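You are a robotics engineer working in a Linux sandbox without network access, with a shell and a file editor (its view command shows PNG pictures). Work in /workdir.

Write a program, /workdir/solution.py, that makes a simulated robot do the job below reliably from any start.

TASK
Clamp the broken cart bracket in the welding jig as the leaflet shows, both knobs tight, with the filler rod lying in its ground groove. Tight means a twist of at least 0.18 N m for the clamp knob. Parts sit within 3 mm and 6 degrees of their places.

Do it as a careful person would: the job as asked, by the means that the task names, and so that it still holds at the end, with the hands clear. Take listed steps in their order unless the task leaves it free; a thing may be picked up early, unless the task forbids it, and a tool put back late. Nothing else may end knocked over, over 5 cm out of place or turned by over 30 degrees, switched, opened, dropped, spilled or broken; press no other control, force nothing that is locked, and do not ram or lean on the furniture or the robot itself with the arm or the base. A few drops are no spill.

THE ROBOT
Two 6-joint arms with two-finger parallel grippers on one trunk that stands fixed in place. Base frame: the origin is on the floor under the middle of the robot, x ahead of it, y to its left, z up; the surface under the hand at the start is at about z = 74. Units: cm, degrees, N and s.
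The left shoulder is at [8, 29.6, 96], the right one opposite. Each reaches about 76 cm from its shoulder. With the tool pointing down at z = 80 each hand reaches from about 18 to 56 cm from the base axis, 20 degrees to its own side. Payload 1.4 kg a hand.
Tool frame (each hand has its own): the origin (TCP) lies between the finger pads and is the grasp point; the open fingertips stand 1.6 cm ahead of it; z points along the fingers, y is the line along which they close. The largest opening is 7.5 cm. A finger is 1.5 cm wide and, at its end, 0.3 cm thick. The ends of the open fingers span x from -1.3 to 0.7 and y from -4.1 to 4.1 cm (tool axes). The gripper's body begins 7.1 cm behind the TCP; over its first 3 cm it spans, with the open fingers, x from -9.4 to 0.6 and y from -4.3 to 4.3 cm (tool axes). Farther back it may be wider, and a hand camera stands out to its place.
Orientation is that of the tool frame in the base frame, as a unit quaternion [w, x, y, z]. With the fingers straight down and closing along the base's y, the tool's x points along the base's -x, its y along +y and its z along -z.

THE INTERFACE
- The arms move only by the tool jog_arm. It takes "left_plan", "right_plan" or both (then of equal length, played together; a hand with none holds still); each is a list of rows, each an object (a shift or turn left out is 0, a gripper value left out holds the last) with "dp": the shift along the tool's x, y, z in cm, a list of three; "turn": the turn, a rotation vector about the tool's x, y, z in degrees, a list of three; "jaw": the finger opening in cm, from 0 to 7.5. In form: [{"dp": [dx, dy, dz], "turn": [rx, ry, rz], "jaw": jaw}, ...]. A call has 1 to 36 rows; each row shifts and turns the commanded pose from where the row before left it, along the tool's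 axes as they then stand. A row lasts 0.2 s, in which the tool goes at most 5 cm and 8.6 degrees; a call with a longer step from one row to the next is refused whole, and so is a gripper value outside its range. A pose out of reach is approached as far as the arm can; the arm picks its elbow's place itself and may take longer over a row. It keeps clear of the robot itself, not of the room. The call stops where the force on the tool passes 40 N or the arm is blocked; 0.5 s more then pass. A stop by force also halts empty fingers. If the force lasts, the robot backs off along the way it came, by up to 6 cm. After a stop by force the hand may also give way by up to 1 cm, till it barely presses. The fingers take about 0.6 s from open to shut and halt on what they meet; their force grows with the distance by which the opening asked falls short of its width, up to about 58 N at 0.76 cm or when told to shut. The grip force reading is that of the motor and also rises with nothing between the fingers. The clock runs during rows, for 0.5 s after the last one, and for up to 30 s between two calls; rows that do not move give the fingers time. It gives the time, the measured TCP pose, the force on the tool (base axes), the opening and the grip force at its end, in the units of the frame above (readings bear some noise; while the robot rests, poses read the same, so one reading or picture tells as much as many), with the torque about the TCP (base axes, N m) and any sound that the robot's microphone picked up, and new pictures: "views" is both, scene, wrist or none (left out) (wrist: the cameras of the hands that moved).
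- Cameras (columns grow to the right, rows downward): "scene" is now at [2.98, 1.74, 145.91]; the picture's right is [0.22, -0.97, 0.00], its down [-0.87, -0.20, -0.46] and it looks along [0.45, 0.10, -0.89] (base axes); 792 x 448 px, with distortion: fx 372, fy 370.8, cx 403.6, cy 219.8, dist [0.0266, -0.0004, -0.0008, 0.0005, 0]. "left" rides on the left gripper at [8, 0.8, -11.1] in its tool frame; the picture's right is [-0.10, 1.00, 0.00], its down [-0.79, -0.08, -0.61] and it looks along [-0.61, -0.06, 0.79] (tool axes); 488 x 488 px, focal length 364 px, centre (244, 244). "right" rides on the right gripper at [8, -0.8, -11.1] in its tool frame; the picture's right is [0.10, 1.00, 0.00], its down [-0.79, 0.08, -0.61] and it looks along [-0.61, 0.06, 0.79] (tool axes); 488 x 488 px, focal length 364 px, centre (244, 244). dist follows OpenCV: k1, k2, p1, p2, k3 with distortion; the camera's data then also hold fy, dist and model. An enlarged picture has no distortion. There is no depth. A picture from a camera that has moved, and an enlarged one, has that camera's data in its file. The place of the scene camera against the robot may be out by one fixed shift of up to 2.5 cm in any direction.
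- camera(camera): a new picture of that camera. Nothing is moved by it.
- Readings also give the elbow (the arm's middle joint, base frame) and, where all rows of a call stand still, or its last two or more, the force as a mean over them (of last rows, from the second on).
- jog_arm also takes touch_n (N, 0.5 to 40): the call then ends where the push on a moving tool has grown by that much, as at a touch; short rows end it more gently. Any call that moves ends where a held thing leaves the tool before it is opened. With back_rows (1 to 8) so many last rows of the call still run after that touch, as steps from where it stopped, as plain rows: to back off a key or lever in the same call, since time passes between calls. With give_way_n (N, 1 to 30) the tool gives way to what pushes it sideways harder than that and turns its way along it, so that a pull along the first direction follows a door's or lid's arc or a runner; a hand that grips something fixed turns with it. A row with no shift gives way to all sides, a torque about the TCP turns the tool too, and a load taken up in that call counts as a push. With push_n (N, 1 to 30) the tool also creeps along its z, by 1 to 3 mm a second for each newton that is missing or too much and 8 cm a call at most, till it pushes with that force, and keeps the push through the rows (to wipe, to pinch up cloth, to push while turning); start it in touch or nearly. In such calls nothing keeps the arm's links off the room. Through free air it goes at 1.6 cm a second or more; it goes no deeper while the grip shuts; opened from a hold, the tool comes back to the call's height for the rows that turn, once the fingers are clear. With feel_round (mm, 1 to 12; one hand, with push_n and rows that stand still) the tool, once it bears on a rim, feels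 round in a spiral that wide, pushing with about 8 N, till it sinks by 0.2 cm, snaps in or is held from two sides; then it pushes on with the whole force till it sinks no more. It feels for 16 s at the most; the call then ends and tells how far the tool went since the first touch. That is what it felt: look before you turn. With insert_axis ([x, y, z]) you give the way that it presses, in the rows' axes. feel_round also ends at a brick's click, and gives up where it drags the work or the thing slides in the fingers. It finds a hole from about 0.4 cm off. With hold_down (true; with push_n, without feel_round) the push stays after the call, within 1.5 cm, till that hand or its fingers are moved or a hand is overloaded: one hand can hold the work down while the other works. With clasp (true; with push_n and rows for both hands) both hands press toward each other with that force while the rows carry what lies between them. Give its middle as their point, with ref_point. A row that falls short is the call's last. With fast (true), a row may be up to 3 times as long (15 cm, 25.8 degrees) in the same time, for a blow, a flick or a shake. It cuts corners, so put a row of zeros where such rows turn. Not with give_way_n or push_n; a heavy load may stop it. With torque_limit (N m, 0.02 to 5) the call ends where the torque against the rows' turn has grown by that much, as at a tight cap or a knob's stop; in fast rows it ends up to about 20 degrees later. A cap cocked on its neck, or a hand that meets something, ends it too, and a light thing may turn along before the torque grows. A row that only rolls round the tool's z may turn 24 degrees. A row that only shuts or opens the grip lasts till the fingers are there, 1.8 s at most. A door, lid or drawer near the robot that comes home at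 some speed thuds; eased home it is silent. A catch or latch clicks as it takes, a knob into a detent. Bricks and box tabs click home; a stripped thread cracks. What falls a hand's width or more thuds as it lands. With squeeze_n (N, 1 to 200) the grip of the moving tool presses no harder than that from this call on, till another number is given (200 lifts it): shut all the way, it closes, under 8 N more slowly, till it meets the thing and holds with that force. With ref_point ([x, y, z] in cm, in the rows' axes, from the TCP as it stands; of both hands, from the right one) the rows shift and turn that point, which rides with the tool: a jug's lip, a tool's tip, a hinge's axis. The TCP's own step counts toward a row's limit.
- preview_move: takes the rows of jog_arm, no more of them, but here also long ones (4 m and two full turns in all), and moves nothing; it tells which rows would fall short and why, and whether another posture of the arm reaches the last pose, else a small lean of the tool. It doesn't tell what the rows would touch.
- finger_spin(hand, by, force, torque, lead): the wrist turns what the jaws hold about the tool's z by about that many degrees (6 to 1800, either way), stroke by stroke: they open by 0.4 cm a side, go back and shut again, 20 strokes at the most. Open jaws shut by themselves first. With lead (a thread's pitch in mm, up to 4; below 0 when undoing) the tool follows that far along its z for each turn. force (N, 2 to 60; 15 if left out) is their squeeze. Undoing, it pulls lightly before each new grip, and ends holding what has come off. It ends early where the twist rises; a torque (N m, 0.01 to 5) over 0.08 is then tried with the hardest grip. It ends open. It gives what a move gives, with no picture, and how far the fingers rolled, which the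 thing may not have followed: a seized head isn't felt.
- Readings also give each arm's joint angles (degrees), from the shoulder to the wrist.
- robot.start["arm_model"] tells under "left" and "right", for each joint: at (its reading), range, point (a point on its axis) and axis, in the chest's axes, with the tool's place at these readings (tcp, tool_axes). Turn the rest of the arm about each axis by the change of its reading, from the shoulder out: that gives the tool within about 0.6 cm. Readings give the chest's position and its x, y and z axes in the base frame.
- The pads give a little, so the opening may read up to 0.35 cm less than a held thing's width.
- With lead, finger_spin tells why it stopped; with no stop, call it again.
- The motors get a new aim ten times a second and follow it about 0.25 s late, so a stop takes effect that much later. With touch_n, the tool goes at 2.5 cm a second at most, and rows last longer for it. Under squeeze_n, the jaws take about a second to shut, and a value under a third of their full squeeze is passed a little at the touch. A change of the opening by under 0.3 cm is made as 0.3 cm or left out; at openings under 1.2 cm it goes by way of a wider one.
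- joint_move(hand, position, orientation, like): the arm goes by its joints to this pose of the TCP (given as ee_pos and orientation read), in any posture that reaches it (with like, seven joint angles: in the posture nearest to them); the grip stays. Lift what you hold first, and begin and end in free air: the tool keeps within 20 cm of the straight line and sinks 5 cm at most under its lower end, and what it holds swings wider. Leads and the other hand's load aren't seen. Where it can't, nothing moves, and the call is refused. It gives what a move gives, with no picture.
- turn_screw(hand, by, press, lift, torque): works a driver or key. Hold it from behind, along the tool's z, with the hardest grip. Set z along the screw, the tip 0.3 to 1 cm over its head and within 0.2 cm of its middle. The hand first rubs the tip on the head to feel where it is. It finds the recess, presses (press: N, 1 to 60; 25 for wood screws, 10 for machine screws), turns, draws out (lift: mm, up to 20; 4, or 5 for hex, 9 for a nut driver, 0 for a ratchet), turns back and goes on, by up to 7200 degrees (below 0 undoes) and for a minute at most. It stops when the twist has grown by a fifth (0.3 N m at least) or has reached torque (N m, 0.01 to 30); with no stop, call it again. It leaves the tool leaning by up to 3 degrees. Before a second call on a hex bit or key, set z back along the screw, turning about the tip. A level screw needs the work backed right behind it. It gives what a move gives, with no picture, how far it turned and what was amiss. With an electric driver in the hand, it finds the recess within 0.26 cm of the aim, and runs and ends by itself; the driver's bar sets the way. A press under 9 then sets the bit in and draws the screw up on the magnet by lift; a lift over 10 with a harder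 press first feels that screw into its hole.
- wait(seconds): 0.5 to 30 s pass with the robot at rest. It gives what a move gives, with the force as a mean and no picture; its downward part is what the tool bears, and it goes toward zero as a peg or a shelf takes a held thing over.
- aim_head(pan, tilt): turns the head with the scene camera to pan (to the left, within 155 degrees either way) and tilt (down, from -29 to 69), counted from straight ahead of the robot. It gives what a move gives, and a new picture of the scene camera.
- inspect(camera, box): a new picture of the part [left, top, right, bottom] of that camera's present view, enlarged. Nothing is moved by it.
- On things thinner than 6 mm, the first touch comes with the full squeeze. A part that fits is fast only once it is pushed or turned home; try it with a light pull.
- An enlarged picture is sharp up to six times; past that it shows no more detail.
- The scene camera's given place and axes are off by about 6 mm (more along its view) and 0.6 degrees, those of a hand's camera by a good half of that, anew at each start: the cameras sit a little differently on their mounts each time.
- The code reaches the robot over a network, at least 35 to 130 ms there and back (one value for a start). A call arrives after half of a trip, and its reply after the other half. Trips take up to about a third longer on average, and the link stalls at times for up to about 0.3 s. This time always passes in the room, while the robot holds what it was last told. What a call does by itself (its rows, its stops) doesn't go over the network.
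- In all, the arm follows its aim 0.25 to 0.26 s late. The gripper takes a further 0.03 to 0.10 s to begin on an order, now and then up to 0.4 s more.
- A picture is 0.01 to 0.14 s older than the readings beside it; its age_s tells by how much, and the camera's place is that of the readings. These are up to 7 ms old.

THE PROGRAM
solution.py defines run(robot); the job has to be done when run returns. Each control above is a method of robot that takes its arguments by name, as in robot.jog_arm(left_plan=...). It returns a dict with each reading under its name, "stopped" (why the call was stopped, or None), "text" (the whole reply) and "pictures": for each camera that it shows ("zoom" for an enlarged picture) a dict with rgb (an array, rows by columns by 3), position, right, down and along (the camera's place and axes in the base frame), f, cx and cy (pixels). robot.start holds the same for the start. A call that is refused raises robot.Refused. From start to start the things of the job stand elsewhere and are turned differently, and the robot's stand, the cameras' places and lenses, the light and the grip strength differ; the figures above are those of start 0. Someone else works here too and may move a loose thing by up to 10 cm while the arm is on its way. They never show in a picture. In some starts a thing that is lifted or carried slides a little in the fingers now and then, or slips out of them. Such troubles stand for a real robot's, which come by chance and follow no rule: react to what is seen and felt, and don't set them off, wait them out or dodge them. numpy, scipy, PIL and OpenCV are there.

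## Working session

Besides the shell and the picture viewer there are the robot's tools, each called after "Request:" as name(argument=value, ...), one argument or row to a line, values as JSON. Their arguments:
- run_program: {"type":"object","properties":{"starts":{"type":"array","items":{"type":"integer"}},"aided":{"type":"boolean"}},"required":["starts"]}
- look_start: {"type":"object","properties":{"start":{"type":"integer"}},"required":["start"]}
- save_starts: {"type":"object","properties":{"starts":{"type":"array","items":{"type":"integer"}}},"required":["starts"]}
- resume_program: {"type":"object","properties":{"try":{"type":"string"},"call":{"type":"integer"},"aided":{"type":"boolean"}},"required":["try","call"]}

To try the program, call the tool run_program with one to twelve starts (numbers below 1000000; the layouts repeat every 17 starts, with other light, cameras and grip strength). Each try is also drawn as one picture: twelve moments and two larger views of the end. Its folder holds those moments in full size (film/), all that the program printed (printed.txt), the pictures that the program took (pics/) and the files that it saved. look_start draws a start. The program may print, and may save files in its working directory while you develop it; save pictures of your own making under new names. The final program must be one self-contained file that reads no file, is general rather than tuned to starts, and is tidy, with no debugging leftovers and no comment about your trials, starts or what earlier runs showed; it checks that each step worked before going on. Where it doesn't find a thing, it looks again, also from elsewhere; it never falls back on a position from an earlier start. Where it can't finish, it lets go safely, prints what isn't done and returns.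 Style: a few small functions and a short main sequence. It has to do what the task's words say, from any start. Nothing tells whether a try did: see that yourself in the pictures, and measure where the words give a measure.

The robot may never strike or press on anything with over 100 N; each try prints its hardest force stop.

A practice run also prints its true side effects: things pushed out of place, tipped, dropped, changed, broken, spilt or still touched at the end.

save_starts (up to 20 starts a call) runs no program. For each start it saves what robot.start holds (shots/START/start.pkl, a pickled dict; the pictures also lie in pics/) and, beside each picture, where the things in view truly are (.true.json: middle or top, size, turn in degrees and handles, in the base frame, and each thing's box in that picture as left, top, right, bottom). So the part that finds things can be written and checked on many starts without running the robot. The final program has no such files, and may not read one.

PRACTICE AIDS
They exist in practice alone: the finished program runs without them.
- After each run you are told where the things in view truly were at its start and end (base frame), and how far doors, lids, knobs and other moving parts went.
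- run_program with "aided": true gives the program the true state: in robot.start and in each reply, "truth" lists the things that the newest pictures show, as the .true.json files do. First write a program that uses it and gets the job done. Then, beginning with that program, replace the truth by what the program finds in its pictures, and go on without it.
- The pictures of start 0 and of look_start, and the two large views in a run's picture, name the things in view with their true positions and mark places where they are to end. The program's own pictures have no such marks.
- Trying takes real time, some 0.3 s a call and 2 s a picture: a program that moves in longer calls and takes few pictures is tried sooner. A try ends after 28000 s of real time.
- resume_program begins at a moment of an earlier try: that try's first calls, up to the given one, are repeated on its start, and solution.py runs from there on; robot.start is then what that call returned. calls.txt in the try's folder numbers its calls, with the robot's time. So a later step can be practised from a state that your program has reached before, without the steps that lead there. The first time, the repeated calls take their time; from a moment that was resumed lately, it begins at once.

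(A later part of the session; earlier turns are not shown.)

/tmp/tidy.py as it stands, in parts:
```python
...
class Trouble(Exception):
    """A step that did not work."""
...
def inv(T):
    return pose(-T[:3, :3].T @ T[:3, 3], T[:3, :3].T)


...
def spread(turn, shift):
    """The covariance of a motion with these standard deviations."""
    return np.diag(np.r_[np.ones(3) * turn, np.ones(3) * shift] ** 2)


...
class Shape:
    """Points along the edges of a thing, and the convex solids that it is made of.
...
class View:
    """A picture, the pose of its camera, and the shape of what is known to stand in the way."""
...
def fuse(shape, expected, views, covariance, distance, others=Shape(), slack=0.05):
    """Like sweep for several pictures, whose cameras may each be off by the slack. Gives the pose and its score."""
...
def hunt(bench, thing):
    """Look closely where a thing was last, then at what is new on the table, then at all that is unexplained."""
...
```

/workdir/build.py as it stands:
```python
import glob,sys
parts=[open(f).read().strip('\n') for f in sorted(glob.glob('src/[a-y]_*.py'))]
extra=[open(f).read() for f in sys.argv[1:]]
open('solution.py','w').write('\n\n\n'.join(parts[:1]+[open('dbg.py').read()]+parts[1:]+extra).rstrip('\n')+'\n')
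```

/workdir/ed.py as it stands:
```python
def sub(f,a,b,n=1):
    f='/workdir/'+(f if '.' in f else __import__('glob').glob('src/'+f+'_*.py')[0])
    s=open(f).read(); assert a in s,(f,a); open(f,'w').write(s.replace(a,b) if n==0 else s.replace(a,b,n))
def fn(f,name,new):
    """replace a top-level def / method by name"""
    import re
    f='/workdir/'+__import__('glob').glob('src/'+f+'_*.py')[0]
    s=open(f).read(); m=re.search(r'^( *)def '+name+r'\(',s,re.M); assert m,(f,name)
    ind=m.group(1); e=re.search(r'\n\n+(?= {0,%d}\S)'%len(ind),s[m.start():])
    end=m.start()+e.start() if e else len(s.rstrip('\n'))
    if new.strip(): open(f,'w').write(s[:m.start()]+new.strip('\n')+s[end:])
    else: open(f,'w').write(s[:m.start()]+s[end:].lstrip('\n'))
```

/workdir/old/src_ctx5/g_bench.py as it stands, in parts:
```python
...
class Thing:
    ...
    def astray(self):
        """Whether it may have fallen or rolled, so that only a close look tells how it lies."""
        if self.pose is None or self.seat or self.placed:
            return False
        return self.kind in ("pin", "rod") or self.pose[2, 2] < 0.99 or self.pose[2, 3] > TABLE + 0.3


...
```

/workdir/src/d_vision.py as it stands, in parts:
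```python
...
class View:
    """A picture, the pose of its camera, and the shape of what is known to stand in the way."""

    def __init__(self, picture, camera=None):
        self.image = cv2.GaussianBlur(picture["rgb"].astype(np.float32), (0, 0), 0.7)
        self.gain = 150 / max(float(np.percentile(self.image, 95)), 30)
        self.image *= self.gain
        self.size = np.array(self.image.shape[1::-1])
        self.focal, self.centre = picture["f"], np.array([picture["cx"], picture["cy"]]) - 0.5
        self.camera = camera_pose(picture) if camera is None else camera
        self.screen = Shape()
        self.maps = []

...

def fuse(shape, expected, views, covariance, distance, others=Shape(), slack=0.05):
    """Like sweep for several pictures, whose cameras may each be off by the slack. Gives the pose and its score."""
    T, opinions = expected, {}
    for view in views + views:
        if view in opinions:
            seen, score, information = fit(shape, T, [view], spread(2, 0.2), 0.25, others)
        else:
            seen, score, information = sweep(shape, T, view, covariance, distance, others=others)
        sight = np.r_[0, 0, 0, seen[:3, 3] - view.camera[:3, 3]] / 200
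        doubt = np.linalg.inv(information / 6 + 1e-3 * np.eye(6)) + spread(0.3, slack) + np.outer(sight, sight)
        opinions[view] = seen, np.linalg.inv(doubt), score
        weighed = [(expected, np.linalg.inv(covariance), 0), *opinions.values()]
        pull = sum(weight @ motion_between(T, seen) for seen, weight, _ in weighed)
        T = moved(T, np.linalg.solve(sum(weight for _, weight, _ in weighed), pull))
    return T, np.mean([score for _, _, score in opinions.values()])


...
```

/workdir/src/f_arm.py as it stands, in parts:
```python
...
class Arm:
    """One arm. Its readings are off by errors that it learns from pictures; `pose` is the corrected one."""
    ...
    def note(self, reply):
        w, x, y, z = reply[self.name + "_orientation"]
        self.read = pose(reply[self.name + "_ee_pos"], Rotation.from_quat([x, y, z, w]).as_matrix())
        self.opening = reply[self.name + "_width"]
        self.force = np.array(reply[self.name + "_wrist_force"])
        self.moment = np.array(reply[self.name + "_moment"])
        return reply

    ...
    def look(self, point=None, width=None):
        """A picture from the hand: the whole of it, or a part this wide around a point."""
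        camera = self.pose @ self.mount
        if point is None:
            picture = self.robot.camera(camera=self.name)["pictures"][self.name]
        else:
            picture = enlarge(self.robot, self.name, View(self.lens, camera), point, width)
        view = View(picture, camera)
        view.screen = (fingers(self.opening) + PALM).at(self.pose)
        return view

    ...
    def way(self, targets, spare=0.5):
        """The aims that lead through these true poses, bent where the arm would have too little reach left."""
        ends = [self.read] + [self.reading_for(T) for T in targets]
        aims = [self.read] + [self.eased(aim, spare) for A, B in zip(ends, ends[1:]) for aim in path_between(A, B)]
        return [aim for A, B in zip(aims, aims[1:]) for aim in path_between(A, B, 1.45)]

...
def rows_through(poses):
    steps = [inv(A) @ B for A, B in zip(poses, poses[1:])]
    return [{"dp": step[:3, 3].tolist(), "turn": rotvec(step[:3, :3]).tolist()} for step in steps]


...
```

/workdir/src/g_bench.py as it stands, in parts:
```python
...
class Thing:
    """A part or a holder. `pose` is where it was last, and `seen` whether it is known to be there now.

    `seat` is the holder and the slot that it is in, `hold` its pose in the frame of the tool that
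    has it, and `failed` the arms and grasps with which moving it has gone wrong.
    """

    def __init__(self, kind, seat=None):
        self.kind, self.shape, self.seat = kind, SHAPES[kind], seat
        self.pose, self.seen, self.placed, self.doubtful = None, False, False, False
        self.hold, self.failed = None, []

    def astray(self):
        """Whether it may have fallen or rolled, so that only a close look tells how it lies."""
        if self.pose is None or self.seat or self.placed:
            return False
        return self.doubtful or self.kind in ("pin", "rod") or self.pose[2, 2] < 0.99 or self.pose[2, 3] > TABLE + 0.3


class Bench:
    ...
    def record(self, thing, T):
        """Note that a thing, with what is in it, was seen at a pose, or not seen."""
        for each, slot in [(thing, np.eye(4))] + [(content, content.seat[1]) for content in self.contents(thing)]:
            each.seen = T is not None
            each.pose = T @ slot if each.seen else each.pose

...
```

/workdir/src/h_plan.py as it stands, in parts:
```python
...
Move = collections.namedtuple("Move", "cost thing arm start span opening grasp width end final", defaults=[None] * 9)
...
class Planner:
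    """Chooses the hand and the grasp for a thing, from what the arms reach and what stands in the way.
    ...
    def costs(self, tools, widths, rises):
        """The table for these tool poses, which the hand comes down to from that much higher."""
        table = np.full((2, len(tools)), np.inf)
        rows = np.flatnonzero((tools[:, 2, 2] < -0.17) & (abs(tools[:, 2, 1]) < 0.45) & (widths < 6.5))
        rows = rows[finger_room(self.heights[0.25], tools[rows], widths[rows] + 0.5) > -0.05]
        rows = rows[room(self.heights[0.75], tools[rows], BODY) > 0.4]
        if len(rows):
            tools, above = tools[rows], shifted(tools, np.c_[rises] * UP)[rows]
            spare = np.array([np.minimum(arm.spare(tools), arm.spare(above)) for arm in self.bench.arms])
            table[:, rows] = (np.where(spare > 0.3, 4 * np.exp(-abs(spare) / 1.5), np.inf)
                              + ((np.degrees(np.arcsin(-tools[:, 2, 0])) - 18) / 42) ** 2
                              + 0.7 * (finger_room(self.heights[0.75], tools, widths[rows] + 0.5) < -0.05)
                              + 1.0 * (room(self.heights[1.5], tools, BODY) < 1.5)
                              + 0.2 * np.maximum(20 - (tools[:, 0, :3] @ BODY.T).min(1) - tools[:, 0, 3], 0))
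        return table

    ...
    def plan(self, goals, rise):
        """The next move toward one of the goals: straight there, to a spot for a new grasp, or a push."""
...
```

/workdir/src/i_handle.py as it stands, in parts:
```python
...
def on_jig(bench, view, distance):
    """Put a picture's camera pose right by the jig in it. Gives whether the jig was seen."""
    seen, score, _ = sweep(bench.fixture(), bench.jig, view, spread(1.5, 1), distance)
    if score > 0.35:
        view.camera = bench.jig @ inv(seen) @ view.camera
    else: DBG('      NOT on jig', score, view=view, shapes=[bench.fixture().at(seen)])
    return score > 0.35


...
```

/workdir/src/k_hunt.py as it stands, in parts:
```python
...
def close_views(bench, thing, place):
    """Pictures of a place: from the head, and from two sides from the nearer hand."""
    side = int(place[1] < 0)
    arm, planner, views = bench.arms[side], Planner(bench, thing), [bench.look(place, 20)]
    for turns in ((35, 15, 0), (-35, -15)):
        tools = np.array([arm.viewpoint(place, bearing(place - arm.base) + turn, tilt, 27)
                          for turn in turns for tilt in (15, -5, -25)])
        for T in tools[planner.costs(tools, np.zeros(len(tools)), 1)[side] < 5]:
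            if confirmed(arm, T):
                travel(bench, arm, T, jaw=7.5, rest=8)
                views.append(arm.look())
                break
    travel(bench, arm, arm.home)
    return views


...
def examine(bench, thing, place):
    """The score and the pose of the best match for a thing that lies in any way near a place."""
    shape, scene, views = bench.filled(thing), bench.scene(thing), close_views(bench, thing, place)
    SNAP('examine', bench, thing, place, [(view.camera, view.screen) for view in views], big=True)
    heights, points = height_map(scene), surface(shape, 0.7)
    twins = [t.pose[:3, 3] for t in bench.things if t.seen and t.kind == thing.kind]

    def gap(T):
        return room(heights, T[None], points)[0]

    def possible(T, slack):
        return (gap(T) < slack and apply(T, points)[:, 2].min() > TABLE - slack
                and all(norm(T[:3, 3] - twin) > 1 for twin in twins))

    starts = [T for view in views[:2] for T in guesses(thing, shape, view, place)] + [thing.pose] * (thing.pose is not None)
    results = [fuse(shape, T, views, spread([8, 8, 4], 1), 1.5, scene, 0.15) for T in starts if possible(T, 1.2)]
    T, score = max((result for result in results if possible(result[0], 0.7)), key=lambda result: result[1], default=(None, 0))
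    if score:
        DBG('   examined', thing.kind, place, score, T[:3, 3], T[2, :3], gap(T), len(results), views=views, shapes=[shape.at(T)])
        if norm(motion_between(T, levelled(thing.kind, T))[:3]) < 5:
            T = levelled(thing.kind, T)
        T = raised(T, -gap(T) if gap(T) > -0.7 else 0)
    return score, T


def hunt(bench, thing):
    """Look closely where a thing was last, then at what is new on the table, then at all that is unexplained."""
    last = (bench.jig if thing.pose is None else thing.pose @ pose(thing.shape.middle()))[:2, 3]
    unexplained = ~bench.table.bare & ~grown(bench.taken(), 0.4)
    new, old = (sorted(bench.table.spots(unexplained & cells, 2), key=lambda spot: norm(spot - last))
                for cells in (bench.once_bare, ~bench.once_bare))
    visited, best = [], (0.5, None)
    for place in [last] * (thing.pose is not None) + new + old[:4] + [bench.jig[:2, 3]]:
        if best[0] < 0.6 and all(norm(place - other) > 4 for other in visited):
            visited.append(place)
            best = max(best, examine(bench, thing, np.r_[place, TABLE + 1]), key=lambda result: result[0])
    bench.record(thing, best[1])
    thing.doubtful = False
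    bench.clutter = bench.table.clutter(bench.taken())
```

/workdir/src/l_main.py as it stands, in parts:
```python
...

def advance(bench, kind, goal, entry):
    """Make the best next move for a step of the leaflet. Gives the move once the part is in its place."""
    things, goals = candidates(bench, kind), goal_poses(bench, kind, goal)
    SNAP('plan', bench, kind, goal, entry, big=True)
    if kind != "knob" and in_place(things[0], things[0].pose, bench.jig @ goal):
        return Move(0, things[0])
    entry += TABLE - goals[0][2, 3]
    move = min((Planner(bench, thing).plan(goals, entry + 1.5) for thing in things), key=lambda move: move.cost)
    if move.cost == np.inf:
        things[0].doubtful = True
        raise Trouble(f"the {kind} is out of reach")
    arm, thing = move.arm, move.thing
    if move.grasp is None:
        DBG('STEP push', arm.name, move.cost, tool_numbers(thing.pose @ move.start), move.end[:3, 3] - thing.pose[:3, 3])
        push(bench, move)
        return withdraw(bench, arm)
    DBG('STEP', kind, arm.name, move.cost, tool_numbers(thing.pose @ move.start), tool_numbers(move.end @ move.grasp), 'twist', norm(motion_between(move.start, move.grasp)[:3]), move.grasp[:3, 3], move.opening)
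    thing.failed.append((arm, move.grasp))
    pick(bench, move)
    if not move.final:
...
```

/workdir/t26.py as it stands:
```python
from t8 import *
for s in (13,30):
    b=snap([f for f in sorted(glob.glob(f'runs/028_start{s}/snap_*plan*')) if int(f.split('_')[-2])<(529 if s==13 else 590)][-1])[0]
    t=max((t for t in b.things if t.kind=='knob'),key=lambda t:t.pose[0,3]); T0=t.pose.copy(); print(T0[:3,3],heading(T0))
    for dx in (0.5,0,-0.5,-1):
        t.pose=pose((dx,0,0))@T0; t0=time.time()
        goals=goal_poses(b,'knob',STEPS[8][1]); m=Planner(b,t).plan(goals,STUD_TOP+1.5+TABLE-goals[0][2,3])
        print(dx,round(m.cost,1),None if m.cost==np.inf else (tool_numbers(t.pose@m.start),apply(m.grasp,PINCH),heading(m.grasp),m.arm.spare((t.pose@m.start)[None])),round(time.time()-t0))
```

View /workdir/v/a.png

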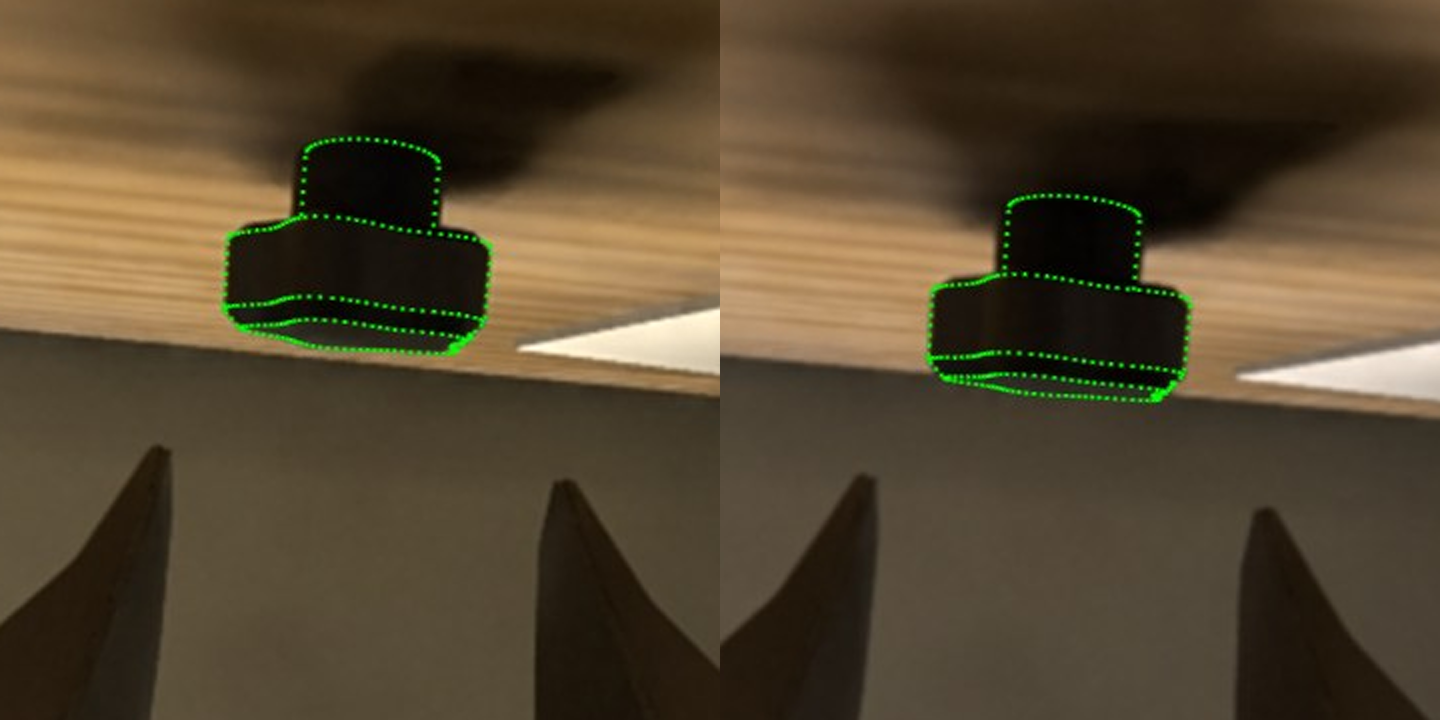

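```bash
cd /workdir; cat > /tmp/e.py <<'EOF'
import sys; sys.path.insert(0,'/workdir')
from ed import *
sub('h','BODY) > 0.4]','BODY) > 0.25]')
sub('d','''    """A picture, the pose of its camera, and the shape of what is known to stand in the way."""

    def __init__(self, picture, camera=None):''','''    """A picture, the pose of its camera, how far that may be off, and what is known to stand in the way."""

    def __init__(self, picture, camera=None, slack=0.4):''')
sub('d','''        self.screen = Shape()
        self.maps = []''','''        self.slack, self.screen, self.maps = slack, Shape(), []''')
sub('d','''def fuse(shape, expected, views, covariance, distance, others=Shape(), slack=0.05):
    """Like sweep for several pictures, whose cameras may each be off by the slack. Gives the pose and its score."""''','''def fuse(shape, expected, views, covariance, distance, others=Shape()):
    """Like sweep for several pictures, whose cameras may each be a little off. Gives the pose and its score."""''')
sub('d','spread(0.3, slack)','spread(0.3, view.slack)')
sub('f','view = View(picture, camera)\n','view = View(picture, camera, 0.12)\n')
sub('i','''        view.camera = bench.jig @ inv(seen) @ view.camera
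''','''        view.camera, view.slack = bench.jig @ inv(seen) @ view.camera, 0.05
''')
sub('k','1.5, scene, 0.15)','1.5, scene)')
sub('k','for tilt in (15, -5, -25)','for tilt in (15, -5, 30, -25, 45)')
sub('k','''    thing.doubtful = False
''','''    thing.examined = True
''')
sub('g','self.pose, self.seen, self.placed, self.doubtful =','self.pose, self.seen, self.examined, self.placed =')
sub('g','return self.doubtful or self.kind','return self.kind')
sub('g','''            each.seen = T is not None
''','''            each.seen, each.examined = T is not None, False
''')
sub('g','''`pose` is where it was last, and `seen` whether it is known to be there now.

    `seat` is the holder and the slot that it is in, `hold` its pose in the frame of the tool that
    has it, and `failed` the arms and grasps with which moving it has gone wrong.''','''`pose` is where it was last, and `seen` whether it is known to be there now.

    `examined` is whether that comes from a close look, `seat` the holder and the slot that it is
    in, `hold` its pose in the frame of the tool that has it, and `failed` the arms and grasps with
    which moving it has gone wrong.''')
sub('l','''def advance(bench''','''def next_move(bench, things, goals, rise):
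    """The best move with one of these things. One at the edge of reach is looked at closely first."""
    move = min((Planner(bench, thing).plan(goals, rise) for thing in things), key=lambda move: move.cost)
    thing = move.thing or things[0]
    if move.cost > 10 and not thing.examined and not thing.seat:
        hunt(bench, thing)
        move = Planner(bench, thing).plan(goals, rise) if thing.seen else Move(np.inf)
    if move.cost == np.inf:
        raise Trouble(f"the {thing.kind} is out of reach")
    return move


def advance(bench''')
sub('l','''    move = min((Planner(bench, thing).plan(goals, entry + 1.5) for thing in things), key=lambda move: move.cost)
    if move.cost == np.inf:
        things[0].doubtful = True
        raise Trouble(f"the {kind} is out of reach")
''','''    move = next_move(bench, things, goals, entry + 1.5)
''')
EOF
python3 /tmp/e.py; python3 t26.py;  (python3 t8.py 0 > /tmp/o0 & python3 t8.py 1 > /tmp/o1; wait; cat /tmp/o0 /tmp/o1 | sort -n)
```

```text
[ 77.39 -20.83  74.  ] 58.218473502634566
0.5 inf None 15
0 14.7 (array([ 75.69, -21.05,  76.69,   4.22,  58.  ,   0.  ]), array([-0.48,  0.52,  2.24]), np.float64(126.0), array([0.62])) 13
-0.5 12.3 (array([ 75.89, -21.03,  76.69,   4.22,  58.  ,   0.  ]), array([-0.1 , -0.07,  2.24]), np.float64(126.0), array([0.4])) 14
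-1 11.4 (array([ 75.39, -21.03,  76.69,   4.22,  58.  ,   0.  ]), array([-0.1 , -0.07,  2.24]), np.float64(126.0), array([0.93])) 14
[ 76.65 -20.9   74.  ] 57.999935265369764
0.5 inf None 19
0 inf None 19
-0.5 inf None 18
-1 inf None 17
0 squ r30T15:5.8>r20:0.0 | str l20:2.0>r20:0.0 |  32
1 squ r50:4.5 | str l-5:3.0>l30:0.2 |  20
2 str l20:2.5>r35:0.5 |  15
3 pin l25:2.2>r20:0.0 | str PUSHl[-0.44  4.98]:5.3>l40:1.6 |  31
4 str l-0:2.5>r20:0.0 |  21
5 squ r25:2.3>l20:0.2 | str l-5:3.2>l15:0.1 | str l-20:4.6>l20:0.0 |  35
6 rou l40:4.3>r20:0.2 | str l25:2.8>r20:0.0 |  31
7 pin l25:2.2>r20:0.0 | squ r40T30:7.0>r10:0.3 |  18
8 hee r50T30:7.1>l40:0.8 | squ l40:4.5 | str l30:2.7>l20:0.5 | str l-25:6.6>r25:0.2 | kno r40:3.0>r30:0.2 |  77
9 str l45T45:8.1>r20:0.5 |  23
10 pin l25:2.2>r20:0.0 | hee r45T45:12.2>r40:0.8 |  15
11  31
12 str l15:2.1>r25:0.1 | str l20:2.1>r20:0.0 |  33
13 hee r25:8.9>l50:6.8 | str l20:2.7>r40:0.7 | kno r58:14.0>r40:0.8 |  49
14 kno r25:2.3>r30:0.2 | kno r20:2.1>r20:0.1 |  76
15  10
16 blo l50:4.7>l20:0.0 | str l5:2.2>r20:0.0 |  21
```

```bash
cd /workdir; sed -i 's/STEPS\[8\]/STEPS[9]/' t26.py; python3 t26.py; sed -n 1,200p x6.py | head -50
```

```text
[ 77.39 -20.83  74.  ] 58.218473502634566
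0.5 inf None 16
0 14.1 (array([ 75.69, -21.05,  76.69,   4.22,  58.  ,   0.  ]), array([-0.48,  0.52,  2.24]), np.float64(126.0), array([0.62])) 16
-0.5 11.7 (array([ 75.89, -21.03,  76.69,   4.22,  58.  ,   0.  ]), array([-0.1 , -0.07,  2.24]), np.float64(126.0), array([0.4])) 16
-1 10.8 (array([ 75.39, -21.03,  76.69,   4.22,  58.  ,   0.  ]), array([-0.1 , -0.07,  2.24]), np.float64(126.0), array([0.93])) 17
[ 76.65 -20.9   74.  ] 57.999935265369764
0.5 inf None 20
0 13.3 (array([ 75.3 , -21.12,  76.69,   4.  ,  58.  ,   0.  ]), array([-0.31,  0.21,  2.24]), np.float64(126.0), array([0.32])) 15
-0.5 11.6 (array([ 75.15, -21.1 ,  76.69,   4.  ,  58.  ,   0.  ]), array([-0.1 , -0.07,  2.24]), np.float64(126.0), array([0.47])) 16
-1 10.7 (array([ 74.65, -21.1 ,  76.69,   4.  ,  58.  ,   0.  ]), array([-0.1 , -0.07,  2.24]), np.float64(126.0), array([0.99])) 18
@logged
def run(robot):
    bench = Bench(robot)
    for arm in bench.arms:
        arm.move(arm.home, rest=4)
    bench.find_jig()
    for arm in bench.arms:
        calibrate(bench, arm)
    bench.survey()
    DBG('seen',[t.kind for t in bench.things if not t.seen])
    SNAP('plan', bench, big=True)
```

```bash
cd /workdir; cat > x8.py <<'EOF'
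_follow, _carry_out, _DROP = Arm.follow, carry_out, {'n': -1, 'todo': 0}
_P_DROP = {'block': .45, 'pin': .4, 'heel': .45, 'round': .45, 'square': .45, 'strap': .35, 'knob': .45, 'rod': .7}
def carry_out(bench, kind, goal, entry):
    if 'rng' not in _DROP:
        _DROP['rng'] = np.random.default_rng(int(abs(bench.jig[:2, 3]).sum() * 1e5))
    _DROP['todo'] = _DROP['rng'].random() < _P_DROP[kind]
    _carry_out(bench, kind, goal, entry)
def follow(self, aims, rest=1, jaw=None, **options):
    if self.load and _DROP['todo'] and rest >= 6 and len(aims) > 6:
        _DROP['todo'] = False
        rng = _DROP['rng']
        r = int(rng.integers(1, 5) if rng.random() < 0.75 else rng.integers(1, min(len(aims) - 2, 28)))
        rows = rows_through([self.aim, *aims[:r + 2], *[aims[r + 1]] * 5])
        rows[r]['jaw'] = min(self.opening + 0.8, 7.5); rows[r + 3]['jaw'] = 0
        self.note(self.robot.jog_arm(**{self.name + '_plan': rows}))
        self.aim, aims, rest = aims[r + 1], [], 3
    return _follow(self, aims, rest, jaw, **options)
Arm.follow = follow
EOF
python3 build.py x8.py; cp -r src old/src_ctx7a
```

```text
(no output)
```

Request:
run_program(
  starts=[4,5,6,7,9,11,12,14,15,16],
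)

```text
start 4: the program ran to its end; ended at 1454 s after 915 calls; force stops 0; side effects: none; picture: runs/030_start4/film.png
truly, at the start (base frame, cm): backing block middle [55.0, 4.5, 75.0], turned 25.0 degrees; heel bar middle [54.0, -21.5, 75.4], turned -29.0 degrees; locating pin middle [44.4, 18.7, 77.2], turned -71.0 degrees; locating pin middle [45.9, 14.6, 77.2], turned -71.0 degrees; round bracket half middle [30.9, 22.4, 75.0], turned -78.0 degrees; square bracket half middle [37.2, -33.4, 75.0], turned -15.0 degrees; clamp strap middle [28.7, 35.7, 74.5], turned 123.0 degrees; clamp strap middle [33.3, -1.0, 74.5], turned 19.0 degrees; filler rod middle [34.0, -21.1, 75.6], turned -65.0 degrees; clamp knob middle [43.0, -24.3, 75.1], turned -128.0 degrees; clamp knob middle [31.1, -9.6, 75.1], turned -7.0 degrees; drink holder middle [27.5, -53.8, 76.8], turned -90.0 degrees; console lid middle [36.5, -49.5, 75.2], turned -90.0 degrees; ball cup middle [44.5, -45.5, 75.1], turned -90.0 degrees; pin block middle [45.2, 16.7, 75.1], turned -71.0 degrees; ball cup middle [44.5, -52.1, 75.1], turned -90.0 degrees
truly, at the end (base frame, cm): backing block middle [42.5, -3.0, 75.4], turned 90.0 degrees; heel bar middle [48.3, -3.0, 77.0], turned 90.0 degrees; locating pin middle [42.5, -11.5, 77.1], turned -90.0 degrees; locating pin middle [42.5, 5.5, 77.1], turned -91.0 degrees; round bracket half middle [42.5, 2.4, 77.4], turned -90.0 degrees; square bracket half middle [42.5, -8.4, 77.4], turned -90.0 degrees; clamp strap middle [45.4, -7.2, 78.9], turned -91.0 degrees; clamp strap middle [45.4, 1.2, 78.9], turned -91.0 degrees; filler rod middle [42.3, -3.0, 78.3], turned -90.0 degrees; clamp knob middle [45.7, 1.1, 80.5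], turned -95.0 degrees; clamp knob middle [45.6, -7.3, 80.5], turned -141.0 degrees; rod rest middle [34.0, -21.1, 74.8], turned -64.0 degrees; drink holder middle [27.5, -53.8, 76.8], turned -90.0 degrees; console lid middle [36.5, -49.5, 75.2], turned -90.0 degrees; ball cup middle [44.5, -45.5, 75.1], turned -90.0 degrees; pin block middle [45.1, 16.7, 75.1], turned -71.0 degrees
Done.

start 5: the program ran to its end; ended at 393 s after 234 calls; force stops 0; side effects: none; picture: runs/030_start5/film.png
truly, at the start (base frame, cm): backing block middle [25.7, 26.8, 75.0], turned -3.0 degrees; heel bar middle [57.4, -0.5, 75.4], turned 73.0 degrees; locating pin middle [59.5, 37.1, 77.2], turned -77.0 degrees; locating pin middle [60.5, 32.8, 77.2], turned -77.0 degrees; round bracket half middle [55.4, 19.0, 75.0], turned -78.0 degrees; square bracket half middle [38.3, -21.2, 75.0], turned 45.0 degrees; clamp strap middle [38.1, 44.5, 74.5], turned -131.0 degrees; clamp strap middle [27.1, 37.2, 74.5], turned 117.0 degrees; filler rod middle [26.2, -12.9, 75.6], turned -122.0 degrees; clamp knob middle [48.3, -22.2, 75.1], turned 141.0 degrees; clamp knob middle [29.5, 6.1, 75.1], turned -144.0 degrees; rod rest middle [26.2, -12.9, 74.8], turned -122.0 degrees; pin block middle [60.0, 34.9, 75.1], turned -77.0 degrees
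truly, at the end (base frame, cm): backing block middle [42.5, 7.0, 75.4], turned 90.0 degrees; heel bar middle [57.4, -0.5, 75.4], turned 73.0 degrees; locating pin middle [46.8, 3.5, 76.2], turned 0.0 degrees; locating pin middle [60.5, 32.8, 77.2], turned -77.0 degrees; round bracket half middle [55.4, 19.0, 75.0], turned -78.0 degrees; square bracket half middle [38.3, -21.2, 75.0], turned 45.0 degrees; clamp strap middle [38.1, 44.5, 74.5], turned -131.0 degrees; clamp strap middle [27.1, 37.2, 74.5], turned 117.0 degrees; filler rod middle [26.2, -12.9, 75.6], turned -122.0 degrees; clamp knob middle [48.3, -22.2, 75.1], turned 141.0 degrees; clamp knob middle [29.5, 6.1, 75.1], turned -144.0 degrees; drink holder middle [27.5, -43.8, 76.8], turned -90.0 degrees; console lid middle [36.5, -39.5, 75.2], turned -90.0 degrees; rod rest middle [26.2, -12.9, 74.8], turned -122.0 degrees; ball cup middle [44.5, -35.5, 75.1], turned -90.0 degrees; stem cap middle [26.5, -55.5, 74.7], turned -90.0 degrees
Not done (the pin is out of reach): pin, pin, heel, round, square, strap, strap, knob, knob, rod

start 6: the program ran to its end; ended at 1194 s after 762 calls; force stops 0; side effects: none; picture: runs/030_start6/film.png
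truly, at the start (base frame, cm): backing block middle [39.9, 23.0, 75.0], turned -91.0 degrees; heel bar middle [55.5, -23.6, 75.4], turned 105.0 degrees; locating pin middle [51.7, 16.1, 77.2], turned -104.0 degrees; locating pin middle [50.6, 11.8, 77.2], turned -104.0 degrees; round bracket half middle [52.1, 38.1, 75.0], turned -153.0 degrees; square bracket half middle [45.1, -40.6, 75.0], turned 52.0 degrees; clamp strap middle [55.5, 1.6, 74.5], turned 85.0 degrees; clamp strap middle [32.2, 7.4, 74.5], turned 5.0 degrees; filler rod middle [29.1, -24.7, 75.6], turned -126.0 degrees; clamp knob middle [27.7, -2.8, 75.1], turned -72.0 degrees; clamp knob middle [55.7, -6.6, 75.1], turned 178.0 degrees; drink holder middle [27.5, -58.8, 76.8], turned -90.0 degrees; console lid middle [36.5, -54.5, 75.2], turned -90.0 degrees; ball cup middle [44.5, -50.5, 75.1], turned -90.0 degrees; rod rest middle [29.1, -24.7, 74.8], turned -126.0 degrees; pin block middle [51.2, 14.0, 75.1], turned -104.0 degrees
truly, at the end (base frame, cm): backing block middle [42.5, -8.0, 75.4], turned -91.0 degrees; heel bar middle [48.3, -8.0, 77.0], turned -90.0 degrees; locating pin middle [42.5, -16.4, 77.1], turned 90.0 degrees; locating pin middle [42.5, 0.5, 77.1], turned -46.0 degrees; round bracket half middle [42.5, -2.6, 77.4], turned -90.0 degrees; square bracket half middle [42.5, -13.4, 77.4], turned -90.0 degrees; clamp strap middle [45.3, -12.2, 78.9], turned -91.0 degrees; clamp strap middle [45.4, -3.8, 78.9], turned -90.0 degrees; filler rod middle [29.1, -24.7, 75.6], turned -126.0 degrees; clamp knob middle [34.9, 20.8, 75.5], turned 90.0 degrees; clamp knob middle [55.7, -6.6, 75.1], turned 178.0 degrees; rod rest middle [29.1, -24.7, 74.8], turned -126.0 degrees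; drink holder middle [27.5, -58.8, 76.8], turned -90.0 degrees; console lid middle [36.5, -54.5, 75.2], turned -90.0 degrees; ball cup middle [44.5, -50.5, 75.1], turned -90.0 degrees
Not done (the knob is out of reach): knob, knob, rod

start 7: the program ran to its end; ended at 1382 s after 895 calls; force stops 0; side effects: none; picture: runs/030_start7/film.png
truly, at the start (base frame, cm): backing block middle [39.3, 11.4, 75.0], turned 173.0 degrees; heel bar middle [50.5, -29.6, 75.4], turned 6.0 degrees; locating pin middle [56.1, 29.2, 77.2], turned -91.0 degrees; round bracket half middle [45.9, 24.3, 75.0], turned -77.0 degrees; square bracket half middle [62.0, -28.0, 75.0], turned -95.0 degrees; clamp strap middle [34.4, 21.3, 74.5], turned -85.0 degrees; clamp strap middle [36.0, -6.4, 74.5], turned 53.0 degrees; filler rod middle [38.4, -15.8, 75.6], turned -113.0 degrees; clamp knob middle [32.0, 7.0, 75.1], turned -83.0 degrees; clamp knob middle [30.0, -13.4, 75.1], turned -164.0 degrees; rod rest middle [38.3, -15.8, 74.8], turned -113.0 degrees; pin block middle [56.1, 31.4, 75.1], turned -91.0 degrees
truly, at the end (base frame, cm): backing block middle [47.5, -3.1, 75.4], turned -90.0 degrees; heel bar middle [53.3, -3.0, 77.0], turned 90.0 degrees; locating pin middle [47.5, -11.5, 77.1], turned 159.0 degrees; locating pin middle [47.5, 5.5, 77.1], turned 117.0 degrees; round bracket half middle [47.5, 2.4, 77.4], turned -90.0 degrees; square bracket half middle [47.6, -8.4, 77.4], turned -90.0 degrees; clamp strap middle [50.4, 1.2, 78.9], turned -90.0 degrees; clamp strap middle [50.4, -7.2, 78.9], turned -90.0 degrees; filler rod middle [47.4, -3.0, 78.3], turned -90.0 degrees; clamp knob middle [50.6, 1.3, 80.5], turned 138.0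 degrees; clamp knob middle [50.8, -7.1, 80.5], turned 61.0 degrees; drink holder middle [32.5, -53.8, 76.8], turned -90.0 degrees; rod rest middle [38.3, -15.8, 74.8], turned -113.0 degrees; console lid middle [41.5, -49.5, 75.2], turned -90.0 degrees; ball cup middle [49.5, -45.5, 75.1], turned -90.0 degrees
Done.

start 9: the program ran to its end; ended at 1481 s after 970 calls; force stops 0; side effects: none; picture: runs/030_start9/film.png
truly, at the start (base frame, cm): backing block middle [54.7, -2.6, 75.0], turned 31.0 degrees; heel bar middle [52.5, -41.4, 75.4], turned -21.0 degrees; locating pin middle [42.8, 17.4, 77.2], turned -66.0 degrees; locating pin middle [44.6, 13.4, 77.2], turned -66.0 degrees; round bracket half middle [33.6, 24.2, 75.0], turned -3.0 degrees; square bracket half middle [28.9, -36.1, 75.0], turned 160.0 degrees; clamp strap middle [64.3, 17.1, 74.5], turned -14.0 degrees; clamp strap middle [28.9, 13.4, 74.5], turned -153.0 degrees; filler rod middle [40.3, -32.9, 75.6], turned -59.0 degrees; clamp knob middle [26.2, -15.9, 75.1], turned 27.0 degrees; clamp knob middle [45.4, -26.2, 75.1], turned -98.0 degrees; pin block middle [43.7, 15.4, 75.1], turned -66.0 degrees; rod rest middle [40.3, -32.9, 74.8], turned -59.0 degrees
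truly, at the end (base frame, cm): backing block middle [42.4, -8.0, 75.4], turned 90.0 degrees; heel bar middle [48.3, -8.1, 77.0], turned 90.0 degrees; locating pin middle [42.5, 0.5, 77.1], turned -90.0 degrees; locating pin middle [42.5, -16.6, 77.1], turned -90.0 degrees; round bracket half middle [42.6, -2.6, 77.4], turned -90.0 degrees; square bracket half middle [42.6, -13.6, 77.4], turned -91.0 degrees; clamp strap middle [45.4, -12.3, 78.9], turned -89.0 degrees; clamp strap middle [45.4, -3.8, 78.9], turned -90.0 degrees; filler rod middle [37.6, -23.4, 74.3], turned 80.0 degrees; clamp knob middle [45.7, -3.9, 80.5], turned -87.0 degrees; clamp knob middle [45.6, -12.2, 80.5], turned 148.0 degrees; rod rest middle [40.3, -32.9, 74.8], turned -59.0 degrees; drink holder middle [27.5, -58.8, 76.8], turned -90.0 degrees; console lid middle [36.5, -54.5, 75.2], turned -90.0 degrees; pin block middle [44.0, 15.4, 75.1], turned -67.0 degrees; ball cup middle [44.5, -50.5, 75.1], turned -90.0 degrees
Not done (the rod is out of reach): rod

start 11: the program ran to its end; ended at 390 s after 233 calls; force stops 0; side effects: none; picture: runs/030_start11/film.png
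truly, at the start (base frame, cm): backing block middle [56.1, 3.5, 75.0], turned 56.0 degrees; heel bar middle [27.4, 9.0, 75.4], turned 59.0 degrees; locating pin middle [57.3, 38.2, 77.2], turned -113.0 degrees; round bracket half middle [31.6, 32.8, 75.0], turned -129.0 degrees; square bracket half middle [30.0, -25.2, 75.0], turned -112.0 degrees; clamp strap middle [35.0, 12.7, 74.5], turned 9.0 degrees; clamp strap middle [47.0, 25.8, 74.5], turned -53.0 degrees; filler rod middle [34.7, -9.5, 75.6], turned -64.0 degrees; clamp knob middle [24.8, -15.5, 75.1], turned -101.0 degrees; clamp knob middle [53.0, -19.9, 75.1], turned -7.0 degrees; rod rest middle [34.7, -9.5, 74.8], turned -64.0 degrees; pin block middle [58.1, 40.2, 75.1], turned -113.0 degrees; ball cup middle [44.5, -35.5, 75.1], turned -90.0 degrees; console lid middle [36.5, -39.5, 75.2], turned -90.0 degrees; drink holder middle [27.5, -43.8, 76.8], turned -90.0 degrees
truly, at the end (base frame, cm): backing block middle [42.4, 6.9, 75.4], turned 90.0 degrees; heel bar middle [27.4, 9.0, 75.4], turned 59.0 degrees; locating pin middle [58.9, 42.3, 77.2], turned -113.0 degrees; locating pin middle [84.9, 40.6, 74.6], turned 1.0 degrees; round bracket half middle [31.6, 32.8, 75.0], turned -129.0 degrees; square bracket half middle [30.0, -25.2, 75.0], turned -112.0 degrees; clamp strap middle [35.0, 12.7, 74.5], turned 9.0 degrees; clamp strap middle [47.0, 25.8, 74.5], turned -53.0 degrees; filler rod middle [34.7, -9.5, 75.6], turned -64.0 degrees; clamp knob middle [24.8, -15.5, 75.1], turned -101.0 degrees; clamp knob middle [53.0, -19.9, 75.1], turned -7.0 degrees; drink holder middle [27.5, -43.8, 76.8], turned -90.0 degrees; console lid middle [36.5, -39.5, 75.2], turned -90.0 degrees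; ball cup middle [44.5, -35.5, 75.1], turned -90.0 degrees; ball cup middle [44.5, -42.1, 75.1], turned -90.0 degrees; rod rest middle [34.7, -9.5, 74.8], turned -64.0 degrees
Not done (the pin is out of reach): pin, pin, heel, round, square, strap, strap, knob, knob, rod

start 12: the program ran to its end; ended at 1456 s after 1026 calls; force stops 0; side effects: none; picture: runs/030_start12/film.png
truly, at the start (base frame, cm): backing block middle [31.4, 4.4, 75.0], turned -83.0 degrees; heel bar middle [33.9, -30.8, 75.4], turned 146.0 degrees; locating pin middle [36.9, 30.2, 77.2], turned -82.0 degrees; locating pin middle [37.5, 25.9, 77.2], turned -82.0 degrees; round bracket half middle [21.2, 13.3, 75.0], turned 68.0 degrees; square bracket half middle [49.5, -31.4, 75.0], turned 130.0 degrees; clamp strap middle [33.6, 15.9, 74.5], turned 57.0 degrees; clamp strap middle [53.2, 18.7, 74.5], turned 14.0 degrees; filler rod middle [28.2, -22.3, 75.6], turned -61.0 degrees; clamp knob middle [31.6, -4.3, 75.1], turned -63.0 degrees; clamp knob middle [29.1, -13.6, 75.1], turned 159.0 degrees; rod rest middle [28.2, -22.3, 74.8], turned -61.0 degrees; pin block middle [37.2, 28.0, 75.1], turned -82.0 degrees
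truly, at the end (base frame, cm): backing block middle [42.5, -3.0, 75.4], turned -90.0 degrees; heel bar middle [48.3, -3.0, 77.0], turned -89.0 degrees; locating pin middle [42.5, 5.5, 77.1], turned 100.0 degrees; locating pin middle [42.5, -11.6, 77.1], turned -90.0 degrees; round bracket half middle [42.6, 2.5, 77.4], turned -90.0 degrees; square bracket half middle [42.6, -8.6, 77.4], turned -90.0 degrees; clamp strap middle [45.4, 1.2, 78.9], turned -90.0 degrees; clamp strap middle [45.4, -7.2, 78.9], turned -90.0 degrees; filler rod middle [19.4, -3.0, 4.8], turned 143.0 degrees; clamp knob middle [45.6, 1.1, 80.5], turned -132.0 degrees; clamp knob middle [45.6, -7.2, 80.5], turned -159.0 degrees; rod rest middle [28.2, -22.3, 74.8], turned -61.0 degrees; pin block middle [37.2, 28.0, 75.1], turned -81.0 degrees; drink holder middle [27.5, -53.8, 76.8], turned -90.0 degrees; console lid middle [36.5, -49.5, 75.2], turned -90.0 degrees; ball cup middle [44.5, -45.5, 75.1], turned -90.0 degrees
Not done (the rod is out of reach): rod

start 14: the program ran to its end; ended at 1252 s after 833 calls; force stops 0; side effects: none; picture: runs/030_start14/film.png
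truly, at the start (base frame, cm): backing block middle [58.1, 13.4, 75.0], turned -37.0 degrees; heel bar middle [57.2, -38.7, 75.4], turned 91.0 degrees; locating pin middle [55.2, 26.6, 77.2], turned -101.0 degrees; locating pin middle [54.4, 22.3, 77.2], turned -101.0 degrees; round bracket half middle [39.9, 11.9, 75.0], turned 130.0 degrees; square bracket half middle [50.8, -28.1, 75.0], turned -105.0 degrees; clamp strap middle [44.5, 23.2, 74.5], turned -145.0 degrees; clamp strap middle [32.9, 25.4, 74.5], turned -29.0 degrees; filler rod middle [35.8, -12.9, 75.6], turned -59.0 degrees; clamp knob middle [46.6, -42.8, 75.1], turned 67.0 degrees; clamp knob middle [31.2, -35.7, 75.1], turned 71.0 degrees; rod rest middle [35.8, -12.9, 74.8], turned -59.0 degrees; pin block middle [54.8, 24.4, 75.1], turned -101.0 degrees
truly, at the end (base frame, cm): backing block middle [47.5, -8.0, 75.4], turned -89.0 degrees; heel bar middle [53.3, -8.0, 77.0], turned -89.0 degrees; locating pin middle [47.5, -16.5, 77.1], turned 90.0 degrees; locating pin middle [47.5, 0.4, 77.1], turned -121.0 degrees; round bracket half middle [47.6, -2.7, 77.4], turned -90.0 degrees; square bracket half middle [47.5, -13.6, 77.4], turned -90.0 degrees; clamp strap middle [50.4, -3.9, 78.9], turned -90.0 degrees; clamp strap middle [50.4, -12.3, 78.9], turned -89.0 degrees; filler rod middle [47.4, -8.1, 78.3], turned 90.0 degrees; clamp knob middle [50.8, -12.2, 80.5], turned 10.0 degrees; clamp knob middle [50.8, -3.9, 80.5], turned -63.0 degrees; rod rest middle [35.8, -12.9, 74.8], turned -59.0 degrees; drink holder middle [32.5, -58.8, 76.8], turned -90.0 degrees; console lid middle [41.5, -54.5, 75.2], turned -90.0 degrees
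Done.

start 15: the program ran to its end; ended at 1188 s after 782 calls; force stops 0; side effects: none; picture: runs/030_start15/film.png
truly, at the start (base frame, cm): backing block middle [37.3, 20.6, 75.0], turned -6.0 degrees; heel bar middle [28.1, -33.4, 75.4], turned 13.0 degrees; locating pin middle [58.6, 19.6, 77.2], turned -70.0 degrees; round bracket half middle [28.9, -1.4, 75.0], turned -77.0 degrees; square bracket half middle [28.5, -43.7, 75.0], turned -166.0 degrees; clamp strap middle [29.8, 10.1, 74.5], turned -171.0 degrees; clamp strap middle [43.2, 11.0, 74.5], turned -59.0 degrees; filler rod middle [26.6, -19.5, 75.6], turned -68.0 degrees; clamp knob middle [29.9, -11.7, 75.1], turned 1.0 degrees; clamp knob middle [51.8, -34.0, 75.1], turned 97.0 degrees; rod rest middle [26.6, -19.5, 74.8], turned -68.0 degrees; pin block middle [57.8, 21.7, 75.1], turned -70.0 degrees
truly, at the end (base frame, cm): backing block middle [42.5, -8.0, 75.4], turned -90.0 degrees; heel bar middle [48.3, -8.0, 77.0], turned 90.0 degrees; locating pin middle [42.5, -16.5, 77.1], turned -90.0 degrees; locating pin middle [42.5, 0.5, 77.1], turned -91.0 degrees; round bracket half middle [42.4, -2.6, 77.4], turned -91.0 degrees; square bracket half middle [42.6, -13.4, 77.4], turned -91.0 degrees; clamp strap middle [45.4, -3.8, 78.9], turned -91.0 degrees; clamp strap middle [45.4, -12.2, 78.9], turned -90.0 degrees; filler rod middle [42.5, -8.0, 78.3], turned -91.0 degrees; clamp knob middle [45.8, -3.9, 80.5], turned -62.0 degrees; clamp knob middle [45.7, -12.1, 80.5], turned 63.0 degrees; rod rest middle [26.6, -19.5, 74.8], turned -68.0 degrees; drink holder middle [27.5, -58.8, 76.8], turned -90.0 degrees; console lid middle [36.5, -54.5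, 75.2], turned -90.0 degrees; ball cup middle [44.5, -50.5, 75.1], turned -90.0 degrees
Done.

start 16: the program ran to its end; ended at 1463 s after 969 calls; force stops 0; side effects: none; picture: runs/030_start16/film.png
truly, at the start (base frame, cm): backing block middle [62.2, 33.4, 75.0], turned -42.0 degrees; heel bar middle [44.9, -30.6, 75.4], turned -59.0 degrees; locating pin middle [49.5, 36.6, 77.2], turned -125.0 degrees; locating pin middle [47.0, 32.9, 77.2], turned -125.0 degrees; round bracket half middle [28.0, 8.4, 75.0], turned -170.0 degrees; square bracket half middle [35.6, -29.5, 75.0], turned -94.0 degrees; clamp strap middle [29.9, 35.7, 74.5], turned 125.0 degrees; clamp strap middle [40.9, 20.5, 74.5], turned -56.0 degrees; filler rod middle [39.0, -17.8, 75.6], turned -120.0 degrees; clamp knob middle [51.7, -16.3, 75.1], turned 27.0 degrees; clamp knob middle [32.0, -5.5, 75.1], turned 125.0 degrees; pin block middle [48.2, 34.7, 75.1], turned -125.0 degrees; rod rest middle [39.0, -17.8, 74.8], turned -120.0 degrees; weld set-up leaflet middle [66.4, 5.7, 87.3], turned -89.0 degrees
truly, at the end (base frame, cm): backing block middle [42.5, 1.9, 75.4], turned -90.0 degrees; heel bar middle [48.3, 2.0, 77.0], turned -90.0 degrees; locating pin middle [42.5, 10.5, 77.1], turned -78.0 degrees; locating pin middle [42.5, -6.5, 77.1], turned 90.0 degrees; round bracket half middle [42.6, 7.5, 77.4], turned -88.0 degrees; square bracket half middle [42.6, -3.5, 77.4], turned -90.0 degrees; clamp strap middle [45.4, -2.2, 78.9], turned -91.0 degrees; clamp strap middle [45.4, 6.2, 78.9], turned -91.0 degrees; filler rod middle [43.6, -15.6, 74.3], turned 96.0 degrees; clamp knob middle [45.6, -2.3, 80.5], turned -144.0 degrees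; clamp knob middle [45.8, 6.2, 80.5], turned 4.0 degrees; drink holder middle [27.5, -48.8, 76.8], turned -90.0 degrees; console lid middle [36.5, -44.5, 75.2], turned -90.0 degrees; rod rest middle [39.0, -17.8, 74.8], turned -120.0 degrees; ball cup middle [44.5, -40.5, 75.1], turned -90.0 degrees; pin block middle [48.2, 34.7, 75.1], turned -124.0 degrees
Not done (the fingers missed the rod): rod
```

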